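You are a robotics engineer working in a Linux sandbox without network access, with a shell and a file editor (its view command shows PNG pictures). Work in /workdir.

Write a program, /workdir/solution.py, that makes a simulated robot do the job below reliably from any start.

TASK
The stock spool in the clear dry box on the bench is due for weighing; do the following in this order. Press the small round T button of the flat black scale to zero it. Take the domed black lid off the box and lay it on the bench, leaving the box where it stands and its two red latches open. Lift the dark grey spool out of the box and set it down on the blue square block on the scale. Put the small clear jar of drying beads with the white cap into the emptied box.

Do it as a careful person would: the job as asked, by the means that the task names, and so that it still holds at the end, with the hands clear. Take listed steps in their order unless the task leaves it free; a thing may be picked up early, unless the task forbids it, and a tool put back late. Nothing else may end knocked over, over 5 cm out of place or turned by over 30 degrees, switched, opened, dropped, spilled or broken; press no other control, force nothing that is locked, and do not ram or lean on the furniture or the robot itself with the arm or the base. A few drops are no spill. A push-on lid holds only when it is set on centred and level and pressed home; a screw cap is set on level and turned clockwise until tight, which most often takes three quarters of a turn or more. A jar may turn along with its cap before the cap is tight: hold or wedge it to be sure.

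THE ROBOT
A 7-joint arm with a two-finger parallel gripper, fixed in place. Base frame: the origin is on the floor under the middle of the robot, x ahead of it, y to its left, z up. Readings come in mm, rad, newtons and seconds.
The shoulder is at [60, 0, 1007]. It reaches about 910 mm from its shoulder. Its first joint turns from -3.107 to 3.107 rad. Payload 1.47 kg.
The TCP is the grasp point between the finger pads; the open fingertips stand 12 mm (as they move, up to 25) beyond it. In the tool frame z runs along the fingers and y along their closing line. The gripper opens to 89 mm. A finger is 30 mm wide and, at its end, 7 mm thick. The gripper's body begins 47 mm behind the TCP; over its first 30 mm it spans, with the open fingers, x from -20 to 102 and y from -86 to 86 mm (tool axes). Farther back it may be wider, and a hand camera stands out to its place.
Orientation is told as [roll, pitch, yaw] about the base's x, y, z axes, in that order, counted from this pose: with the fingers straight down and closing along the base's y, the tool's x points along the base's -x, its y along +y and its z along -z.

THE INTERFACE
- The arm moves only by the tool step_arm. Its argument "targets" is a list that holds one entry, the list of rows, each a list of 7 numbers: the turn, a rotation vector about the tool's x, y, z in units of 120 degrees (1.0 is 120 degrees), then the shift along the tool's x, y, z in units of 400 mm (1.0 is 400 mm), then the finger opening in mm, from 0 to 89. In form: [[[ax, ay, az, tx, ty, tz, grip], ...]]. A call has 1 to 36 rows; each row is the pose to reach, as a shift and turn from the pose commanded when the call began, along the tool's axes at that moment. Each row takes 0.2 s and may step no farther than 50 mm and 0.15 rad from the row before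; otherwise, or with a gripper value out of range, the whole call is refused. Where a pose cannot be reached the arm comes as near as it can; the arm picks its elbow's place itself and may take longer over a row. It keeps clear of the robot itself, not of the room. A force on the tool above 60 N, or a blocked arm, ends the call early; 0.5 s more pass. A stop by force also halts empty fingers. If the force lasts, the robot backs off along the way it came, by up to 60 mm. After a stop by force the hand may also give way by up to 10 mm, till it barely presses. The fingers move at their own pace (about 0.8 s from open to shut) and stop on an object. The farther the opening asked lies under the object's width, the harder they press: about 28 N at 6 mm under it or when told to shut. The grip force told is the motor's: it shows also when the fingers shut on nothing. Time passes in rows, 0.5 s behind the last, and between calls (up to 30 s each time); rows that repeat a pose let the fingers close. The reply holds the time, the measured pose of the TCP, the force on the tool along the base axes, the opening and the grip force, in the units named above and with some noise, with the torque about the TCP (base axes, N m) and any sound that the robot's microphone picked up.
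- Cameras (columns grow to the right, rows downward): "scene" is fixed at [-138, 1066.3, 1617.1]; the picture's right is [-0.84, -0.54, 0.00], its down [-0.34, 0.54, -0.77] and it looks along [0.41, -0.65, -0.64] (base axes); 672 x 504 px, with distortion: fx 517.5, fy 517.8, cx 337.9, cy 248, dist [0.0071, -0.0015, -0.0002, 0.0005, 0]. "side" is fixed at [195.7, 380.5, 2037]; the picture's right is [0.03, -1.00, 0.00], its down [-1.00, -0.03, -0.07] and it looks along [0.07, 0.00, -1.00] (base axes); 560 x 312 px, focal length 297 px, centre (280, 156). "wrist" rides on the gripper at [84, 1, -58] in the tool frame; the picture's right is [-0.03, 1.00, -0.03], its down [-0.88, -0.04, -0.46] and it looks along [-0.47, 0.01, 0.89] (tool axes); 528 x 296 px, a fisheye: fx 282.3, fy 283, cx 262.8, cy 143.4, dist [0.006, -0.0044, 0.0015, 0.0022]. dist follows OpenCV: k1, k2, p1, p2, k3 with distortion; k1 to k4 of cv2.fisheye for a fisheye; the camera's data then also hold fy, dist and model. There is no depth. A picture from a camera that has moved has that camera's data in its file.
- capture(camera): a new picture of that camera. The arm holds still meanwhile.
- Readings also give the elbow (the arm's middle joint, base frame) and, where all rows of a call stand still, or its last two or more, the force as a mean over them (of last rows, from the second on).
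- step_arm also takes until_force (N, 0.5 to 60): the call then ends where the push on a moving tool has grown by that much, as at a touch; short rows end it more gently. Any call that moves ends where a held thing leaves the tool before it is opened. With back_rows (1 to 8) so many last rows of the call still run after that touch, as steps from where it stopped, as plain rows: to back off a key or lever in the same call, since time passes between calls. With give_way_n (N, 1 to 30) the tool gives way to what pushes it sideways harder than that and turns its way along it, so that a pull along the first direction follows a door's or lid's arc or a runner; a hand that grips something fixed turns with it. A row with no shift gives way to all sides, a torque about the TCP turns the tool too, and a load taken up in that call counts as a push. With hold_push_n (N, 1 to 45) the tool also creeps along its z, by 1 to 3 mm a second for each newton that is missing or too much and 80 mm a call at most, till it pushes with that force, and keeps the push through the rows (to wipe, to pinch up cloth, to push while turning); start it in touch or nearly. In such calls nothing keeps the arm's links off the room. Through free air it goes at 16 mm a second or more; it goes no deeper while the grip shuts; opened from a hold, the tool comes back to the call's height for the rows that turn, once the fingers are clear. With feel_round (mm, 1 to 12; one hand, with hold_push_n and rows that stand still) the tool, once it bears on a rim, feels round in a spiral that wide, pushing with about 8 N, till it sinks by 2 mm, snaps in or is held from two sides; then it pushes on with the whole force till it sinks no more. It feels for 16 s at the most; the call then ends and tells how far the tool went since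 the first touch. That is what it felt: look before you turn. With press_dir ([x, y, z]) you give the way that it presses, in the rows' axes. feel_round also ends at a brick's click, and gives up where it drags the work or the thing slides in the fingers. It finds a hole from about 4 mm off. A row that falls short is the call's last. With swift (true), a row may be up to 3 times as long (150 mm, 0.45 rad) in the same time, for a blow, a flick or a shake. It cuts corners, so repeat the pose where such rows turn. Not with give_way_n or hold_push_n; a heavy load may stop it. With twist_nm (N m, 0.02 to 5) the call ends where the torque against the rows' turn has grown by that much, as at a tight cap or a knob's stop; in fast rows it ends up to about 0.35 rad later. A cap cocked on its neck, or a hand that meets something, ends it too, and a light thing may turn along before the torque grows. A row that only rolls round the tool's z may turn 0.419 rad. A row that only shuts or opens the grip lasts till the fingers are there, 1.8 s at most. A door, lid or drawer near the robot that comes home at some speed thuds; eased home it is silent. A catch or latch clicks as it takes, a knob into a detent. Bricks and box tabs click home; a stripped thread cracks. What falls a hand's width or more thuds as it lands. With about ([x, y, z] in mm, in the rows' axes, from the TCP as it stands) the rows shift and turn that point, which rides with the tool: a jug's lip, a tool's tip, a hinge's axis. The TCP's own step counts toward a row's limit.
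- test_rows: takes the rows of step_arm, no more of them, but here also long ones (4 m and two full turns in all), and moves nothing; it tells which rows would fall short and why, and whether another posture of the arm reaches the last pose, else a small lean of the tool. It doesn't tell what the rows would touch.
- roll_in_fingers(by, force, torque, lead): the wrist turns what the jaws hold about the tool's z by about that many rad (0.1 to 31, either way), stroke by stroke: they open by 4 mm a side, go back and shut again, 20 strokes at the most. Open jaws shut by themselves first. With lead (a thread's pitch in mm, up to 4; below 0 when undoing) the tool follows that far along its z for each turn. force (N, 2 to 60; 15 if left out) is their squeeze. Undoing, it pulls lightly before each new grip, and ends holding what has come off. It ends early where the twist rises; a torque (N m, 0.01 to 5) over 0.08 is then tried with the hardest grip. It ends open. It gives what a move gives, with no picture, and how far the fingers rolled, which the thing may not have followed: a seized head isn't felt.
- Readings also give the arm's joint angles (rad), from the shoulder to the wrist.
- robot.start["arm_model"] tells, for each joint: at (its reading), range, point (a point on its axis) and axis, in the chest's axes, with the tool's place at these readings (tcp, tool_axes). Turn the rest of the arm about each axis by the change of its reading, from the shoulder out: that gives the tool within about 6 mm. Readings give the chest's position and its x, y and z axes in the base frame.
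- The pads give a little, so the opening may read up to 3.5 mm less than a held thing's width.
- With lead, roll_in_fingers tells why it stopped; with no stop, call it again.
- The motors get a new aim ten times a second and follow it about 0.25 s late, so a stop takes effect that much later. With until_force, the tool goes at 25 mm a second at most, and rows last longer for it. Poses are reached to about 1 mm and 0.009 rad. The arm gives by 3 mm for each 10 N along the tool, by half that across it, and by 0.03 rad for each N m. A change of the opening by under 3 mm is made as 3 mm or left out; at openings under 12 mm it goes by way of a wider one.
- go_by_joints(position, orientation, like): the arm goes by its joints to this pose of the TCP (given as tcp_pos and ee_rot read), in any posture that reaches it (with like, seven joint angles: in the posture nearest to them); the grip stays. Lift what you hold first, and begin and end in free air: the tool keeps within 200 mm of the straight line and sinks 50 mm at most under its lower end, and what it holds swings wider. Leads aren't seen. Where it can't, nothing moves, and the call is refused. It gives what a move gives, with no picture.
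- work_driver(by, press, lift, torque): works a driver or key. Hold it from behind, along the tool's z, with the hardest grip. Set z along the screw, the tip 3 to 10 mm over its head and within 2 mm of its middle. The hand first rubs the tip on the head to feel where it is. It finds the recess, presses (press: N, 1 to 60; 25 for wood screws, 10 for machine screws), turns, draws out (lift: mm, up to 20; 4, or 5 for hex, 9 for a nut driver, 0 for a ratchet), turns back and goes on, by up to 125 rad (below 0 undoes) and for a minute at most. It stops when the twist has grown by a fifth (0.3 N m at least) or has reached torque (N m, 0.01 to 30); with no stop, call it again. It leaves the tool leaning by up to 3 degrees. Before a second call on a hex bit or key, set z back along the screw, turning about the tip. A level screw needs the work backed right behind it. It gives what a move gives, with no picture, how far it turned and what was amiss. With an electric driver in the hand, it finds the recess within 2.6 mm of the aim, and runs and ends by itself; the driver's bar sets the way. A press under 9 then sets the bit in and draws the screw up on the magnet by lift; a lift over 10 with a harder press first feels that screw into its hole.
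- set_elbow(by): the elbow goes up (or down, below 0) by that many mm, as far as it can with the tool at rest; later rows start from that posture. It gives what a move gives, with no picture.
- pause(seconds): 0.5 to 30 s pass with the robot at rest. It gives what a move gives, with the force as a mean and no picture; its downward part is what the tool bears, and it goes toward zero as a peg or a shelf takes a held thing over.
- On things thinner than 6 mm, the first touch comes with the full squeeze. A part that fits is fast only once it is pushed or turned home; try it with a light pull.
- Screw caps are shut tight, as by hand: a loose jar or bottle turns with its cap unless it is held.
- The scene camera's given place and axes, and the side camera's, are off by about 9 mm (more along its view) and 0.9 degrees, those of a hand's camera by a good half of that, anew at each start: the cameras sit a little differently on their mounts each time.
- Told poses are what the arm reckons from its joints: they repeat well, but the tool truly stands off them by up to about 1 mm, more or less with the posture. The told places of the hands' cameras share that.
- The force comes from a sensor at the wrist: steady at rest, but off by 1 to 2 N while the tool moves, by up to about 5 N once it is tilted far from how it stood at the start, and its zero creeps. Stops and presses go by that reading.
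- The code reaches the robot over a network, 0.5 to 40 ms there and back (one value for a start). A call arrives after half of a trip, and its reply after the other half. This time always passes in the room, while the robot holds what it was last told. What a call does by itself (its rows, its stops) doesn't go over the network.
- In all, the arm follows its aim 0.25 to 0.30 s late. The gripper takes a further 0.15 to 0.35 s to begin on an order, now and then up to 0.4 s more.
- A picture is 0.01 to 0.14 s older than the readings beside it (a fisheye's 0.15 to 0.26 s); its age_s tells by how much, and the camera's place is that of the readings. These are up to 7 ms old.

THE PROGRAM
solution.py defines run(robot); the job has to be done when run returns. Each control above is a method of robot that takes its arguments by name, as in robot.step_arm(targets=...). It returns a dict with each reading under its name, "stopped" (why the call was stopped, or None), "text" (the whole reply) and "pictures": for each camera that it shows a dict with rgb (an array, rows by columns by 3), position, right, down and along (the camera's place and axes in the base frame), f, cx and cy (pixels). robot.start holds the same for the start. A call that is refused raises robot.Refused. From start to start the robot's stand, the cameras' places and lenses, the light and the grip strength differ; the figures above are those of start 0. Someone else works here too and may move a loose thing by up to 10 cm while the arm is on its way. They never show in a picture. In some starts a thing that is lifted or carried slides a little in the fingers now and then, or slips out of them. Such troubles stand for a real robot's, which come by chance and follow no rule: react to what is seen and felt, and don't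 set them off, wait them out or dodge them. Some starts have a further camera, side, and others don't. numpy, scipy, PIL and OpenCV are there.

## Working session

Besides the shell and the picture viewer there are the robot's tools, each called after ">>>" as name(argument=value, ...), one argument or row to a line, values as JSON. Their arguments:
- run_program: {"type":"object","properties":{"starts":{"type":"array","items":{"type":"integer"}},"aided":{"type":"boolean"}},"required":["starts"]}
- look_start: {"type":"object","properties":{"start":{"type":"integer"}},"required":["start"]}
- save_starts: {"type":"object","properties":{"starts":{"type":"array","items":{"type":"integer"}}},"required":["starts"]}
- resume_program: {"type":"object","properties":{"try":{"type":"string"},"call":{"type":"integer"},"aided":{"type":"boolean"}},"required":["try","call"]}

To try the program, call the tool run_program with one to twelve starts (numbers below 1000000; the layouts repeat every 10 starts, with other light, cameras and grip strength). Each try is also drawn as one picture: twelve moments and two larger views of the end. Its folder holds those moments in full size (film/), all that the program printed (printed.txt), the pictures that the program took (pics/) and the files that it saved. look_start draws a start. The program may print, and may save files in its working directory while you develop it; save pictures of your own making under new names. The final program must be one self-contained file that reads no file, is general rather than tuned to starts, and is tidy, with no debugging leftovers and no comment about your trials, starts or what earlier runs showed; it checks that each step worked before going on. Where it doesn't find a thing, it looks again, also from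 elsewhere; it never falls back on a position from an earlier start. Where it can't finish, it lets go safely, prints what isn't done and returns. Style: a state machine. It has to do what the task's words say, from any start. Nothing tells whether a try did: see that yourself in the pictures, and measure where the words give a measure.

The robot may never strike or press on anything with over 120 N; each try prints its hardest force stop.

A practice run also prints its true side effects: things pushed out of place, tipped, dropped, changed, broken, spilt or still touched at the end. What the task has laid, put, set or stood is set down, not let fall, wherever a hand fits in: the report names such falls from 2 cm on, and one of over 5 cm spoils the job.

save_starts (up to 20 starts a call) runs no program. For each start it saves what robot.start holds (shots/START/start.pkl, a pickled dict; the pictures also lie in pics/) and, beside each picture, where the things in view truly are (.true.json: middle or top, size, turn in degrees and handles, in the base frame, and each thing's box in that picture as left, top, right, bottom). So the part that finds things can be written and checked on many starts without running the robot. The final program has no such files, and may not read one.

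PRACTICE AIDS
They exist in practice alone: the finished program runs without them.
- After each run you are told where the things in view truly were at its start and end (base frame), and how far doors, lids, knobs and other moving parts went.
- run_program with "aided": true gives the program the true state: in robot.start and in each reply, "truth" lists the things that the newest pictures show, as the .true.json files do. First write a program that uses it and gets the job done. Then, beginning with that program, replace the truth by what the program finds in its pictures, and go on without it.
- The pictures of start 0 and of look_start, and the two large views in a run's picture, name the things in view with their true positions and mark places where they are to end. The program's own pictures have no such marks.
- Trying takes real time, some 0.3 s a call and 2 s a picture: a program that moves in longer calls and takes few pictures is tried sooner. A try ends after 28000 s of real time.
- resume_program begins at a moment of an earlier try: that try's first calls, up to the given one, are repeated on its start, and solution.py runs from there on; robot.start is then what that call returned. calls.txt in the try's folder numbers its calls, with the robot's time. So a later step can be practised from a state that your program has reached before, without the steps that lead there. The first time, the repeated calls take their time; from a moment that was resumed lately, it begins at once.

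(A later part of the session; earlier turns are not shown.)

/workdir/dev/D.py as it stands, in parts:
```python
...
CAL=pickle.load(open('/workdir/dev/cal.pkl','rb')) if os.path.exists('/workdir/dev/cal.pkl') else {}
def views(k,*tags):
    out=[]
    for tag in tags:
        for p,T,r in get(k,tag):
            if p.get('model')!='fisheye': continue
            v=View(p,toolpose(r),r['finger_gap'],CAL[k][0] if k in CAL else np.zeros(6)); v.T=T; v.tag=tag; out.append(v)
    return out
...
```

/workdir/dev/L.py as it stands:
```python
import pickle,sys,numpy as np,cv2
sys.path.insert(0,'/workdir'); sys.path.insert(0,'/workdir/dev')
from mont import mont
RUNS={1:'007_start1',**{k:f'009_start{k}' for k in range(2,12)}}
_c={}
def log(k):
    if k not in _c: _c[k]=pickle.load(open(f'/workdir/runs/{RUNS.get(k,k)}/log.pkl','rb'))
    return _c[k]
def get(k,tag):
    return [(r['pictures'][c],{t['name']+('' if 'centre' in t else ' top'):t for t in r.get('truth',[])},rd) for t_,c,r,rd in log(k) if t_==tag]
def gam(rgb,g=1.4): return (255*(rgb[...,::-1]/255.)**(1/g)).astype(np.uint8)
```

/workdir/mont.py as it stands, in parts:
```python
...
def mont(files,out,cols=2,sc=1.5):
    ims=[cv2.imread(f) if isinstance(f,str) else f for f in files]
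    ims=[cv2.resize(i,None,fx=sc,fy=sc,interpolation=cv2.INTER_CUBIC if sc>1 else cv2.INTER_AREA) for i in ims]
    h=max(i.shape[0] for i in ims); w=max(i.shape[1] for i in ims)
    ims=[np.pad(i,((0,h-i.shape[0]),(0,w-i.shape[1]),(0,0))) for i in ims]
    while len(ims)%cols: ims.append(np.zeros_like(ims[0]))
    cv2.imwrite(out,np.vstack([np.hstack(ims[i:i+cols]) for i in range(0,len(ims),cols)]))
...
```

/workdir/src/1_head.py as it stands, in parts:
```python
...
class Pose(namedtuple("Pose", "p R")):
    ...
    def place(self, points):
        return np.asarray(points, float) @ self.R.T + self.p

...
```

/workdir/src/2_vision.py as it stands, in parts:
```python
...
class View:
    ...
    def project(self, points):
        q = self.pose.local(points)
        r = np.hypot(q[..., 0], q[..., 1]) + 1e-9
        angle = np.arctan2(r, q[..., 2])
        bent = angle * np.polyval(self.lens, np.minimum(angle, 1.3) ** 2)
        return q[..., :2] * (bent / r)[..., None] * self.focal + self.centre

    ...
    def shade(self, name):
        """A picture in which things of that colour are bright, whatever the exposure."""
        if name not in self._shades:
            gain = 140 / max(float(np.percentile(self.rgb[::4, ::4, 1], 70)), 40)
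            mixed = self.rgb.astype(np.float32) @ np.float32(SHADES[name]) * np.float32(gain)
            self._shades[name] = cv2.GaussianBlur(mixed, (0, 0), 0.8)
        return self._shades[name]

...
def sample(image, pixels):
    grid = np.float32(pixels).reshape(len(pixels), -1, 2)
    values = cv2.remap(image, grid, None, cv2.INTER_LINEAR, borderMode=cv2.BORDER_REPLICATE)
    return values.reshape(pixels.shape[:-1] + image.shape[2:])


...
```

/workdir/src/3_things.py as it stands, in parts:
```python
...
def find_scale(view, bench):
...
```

View /workdir/v/m.png

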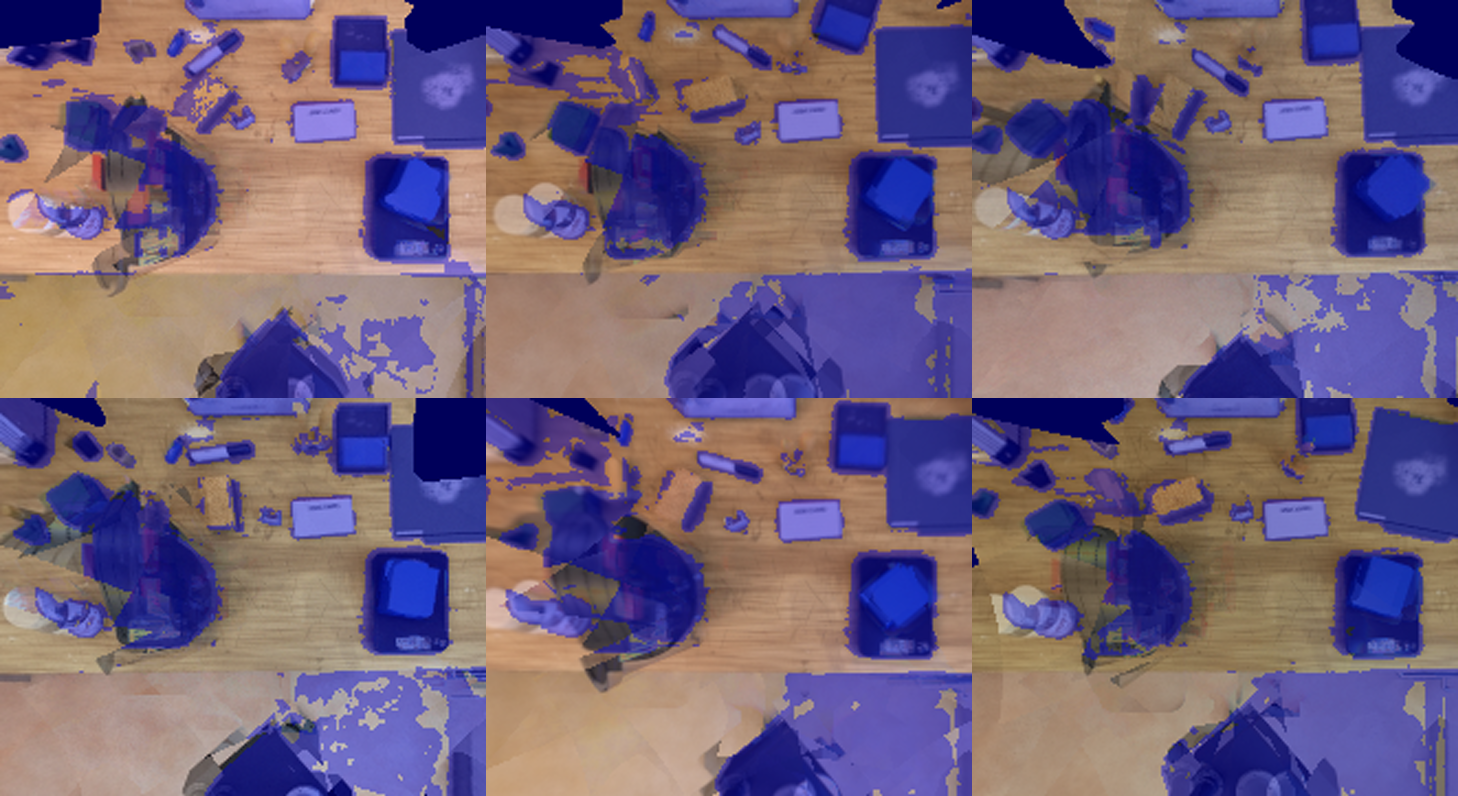

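```bash
cd /workdir; cat > dev/t2.py <<'E'
import sys; sys.path.insert(0,'dev')
from D import *
ims=[]
for k in (2,4,5,6,7,8,10):
    b=CAL[k][1][0,2]; scale=find_scale(views(k,'scale')[0],b)
    for view in views(k,'scale','button','zero'):
        down, right = np.mgrid[-10.5:10.6:0.25, -28:28.1:0.25]
        grey = sample(view.shade("grey"), view.project(scale.place(DISPLAY - np.stack([down, right, 0 * down], -1))))
        ink = grey < np.mean(np.percentile(grey, (2, 70)))
        ims+=[np.dstack([np.clip(x,0,255).astype(np.uint8)]*3) for x in (grey,ink*200+30)]
mont(ims,'v/m.png',6,1.0)
E
python3 dev/t2.py; grep -h press runs/009_start*/printed.txt | cut -c1-230
```

```text
press reach 473 err [-0.1  0.5  7.6] 0.007 30.6 [567.9, 154.5, 897.6] F [-0.5, 0.0, 0.7] M [0.01, -0.01, 0.01] gap 0.0 22.4 q [-1.9 -0.5  2.   1.9  0.6  1.1 -0.9] stopped in row 12: the force on the tool changed by as much  {'stop
press reach 431 err [1.2 0.6 6.9] 0.003 29.7 [546.2, 60.6, 891.9] F [-1.0, 0.3, 3.3] M [0.01, -0.01, -0.01] gap 0.0 22.1 q [-1.8 -0.8  1.6  2.   0.9  1.2 -1.2] stopped in row 14: the force on the tool changed by as much  {'heard':
press reach 481 err [0.1 0.4 6.6] 0.003 30.5 [589.1, 100.4, 898.6] F [-1.1, -0.4, 3.2] M [0.0, 0.04, 0.01] gap 0.0 22.1 q [-0.6  0.4  0.9  1.9 -0.4  1.  -0.3] stopped in row 14: the force on the tool changed by as much  {'heard': 
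press reach 488 err [0.3 1.3 5.6] 0.003 31.4 [598.3, 103.3, 889.6] F [0.0, 0.3, 2.5] M [0.02, 0.07, 0.0] gap 0.0 22.3 q [-2.  -0.6  2.   1.8  0.6  1.1 -1. ] stopped in row 14: the force on the tool changed by as much  {'heard': 'c
press reach 484 err [0.9 0.6 6.7] 0.004 30.5 [581.9, 161.6, 884.7] F [-0.7, 0.3, 2.5] M [-0.08, 0.01, 0.02] gap 0.0 16.4 q [-0.5  0.6  1.   1.8 -0.5  1.1 -0.1] stopped in row 14: the force on the tool changed by as much  {'heard':
press reach 510 err [0.5 0.4 8.3] 0.004 29.6 [629.5, 50.4, 890.3] F [-0.7, -0.3, 3.1] M [-0.02, 0.06, 0.0] gap 0.0 21.8 q [-0.9  1.   1.4  1.7 -1.   1.4 -0. ] stopped in row 13: the force on the tool changed by as much  {'heard': 
press reach 549 err [ 0.6 -0.1  6.6] 0.005 30.9 [640.6, 184.9, 898.6] F [-0.2, 0.1, 2.9] M [0.0, 0.04, -0.01] gap 0.0 21.1 q [-2.2 -0.7  2.2  1.5  0.6  1.2 -0.9] stopped in row 14: the force on the tool changed by as much  {'heard
press reach 540 err [0.6 0.  6. ] 0.004 30.2 [635.6, 170.0, 899.0] F [0.2, -0.2, 2.0] M [-0.01, 0.04, -0.01] gap 0.0 22.0 q [-0.4  0.7  1.   1.5 -0.6  1.2 -0.2] stopped in row 14: the force on the tool changed by as much  {'heard'
press reach 480 err [0.1 0.2 7.1] 0.003 31.3 [546.1, 225.2, 904.1] F [-1.6, -0.5, 3.3] M [0.05, 0.03, 0.0] gap 0.0 22.2 q [-1.8 -0.5  2.   1.8  0.5  1.1 -0.8] stopped in row 14: the force on the tool changed by as much  {'heard': 
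press reach 487 err [-0.1 -0.4  7.2] 0.003 30.5 [590.9, 129.6, 892.2] F [-1.8, -0.2, 3.2] M [-0.02, -0.08, 0.0] gap 0.0 17.6 q [-0.6  0.5  1.   1.8 -0.5  1.1 -0.1] stopped in row 13: the force on the tool changed by as much  {'hea
```

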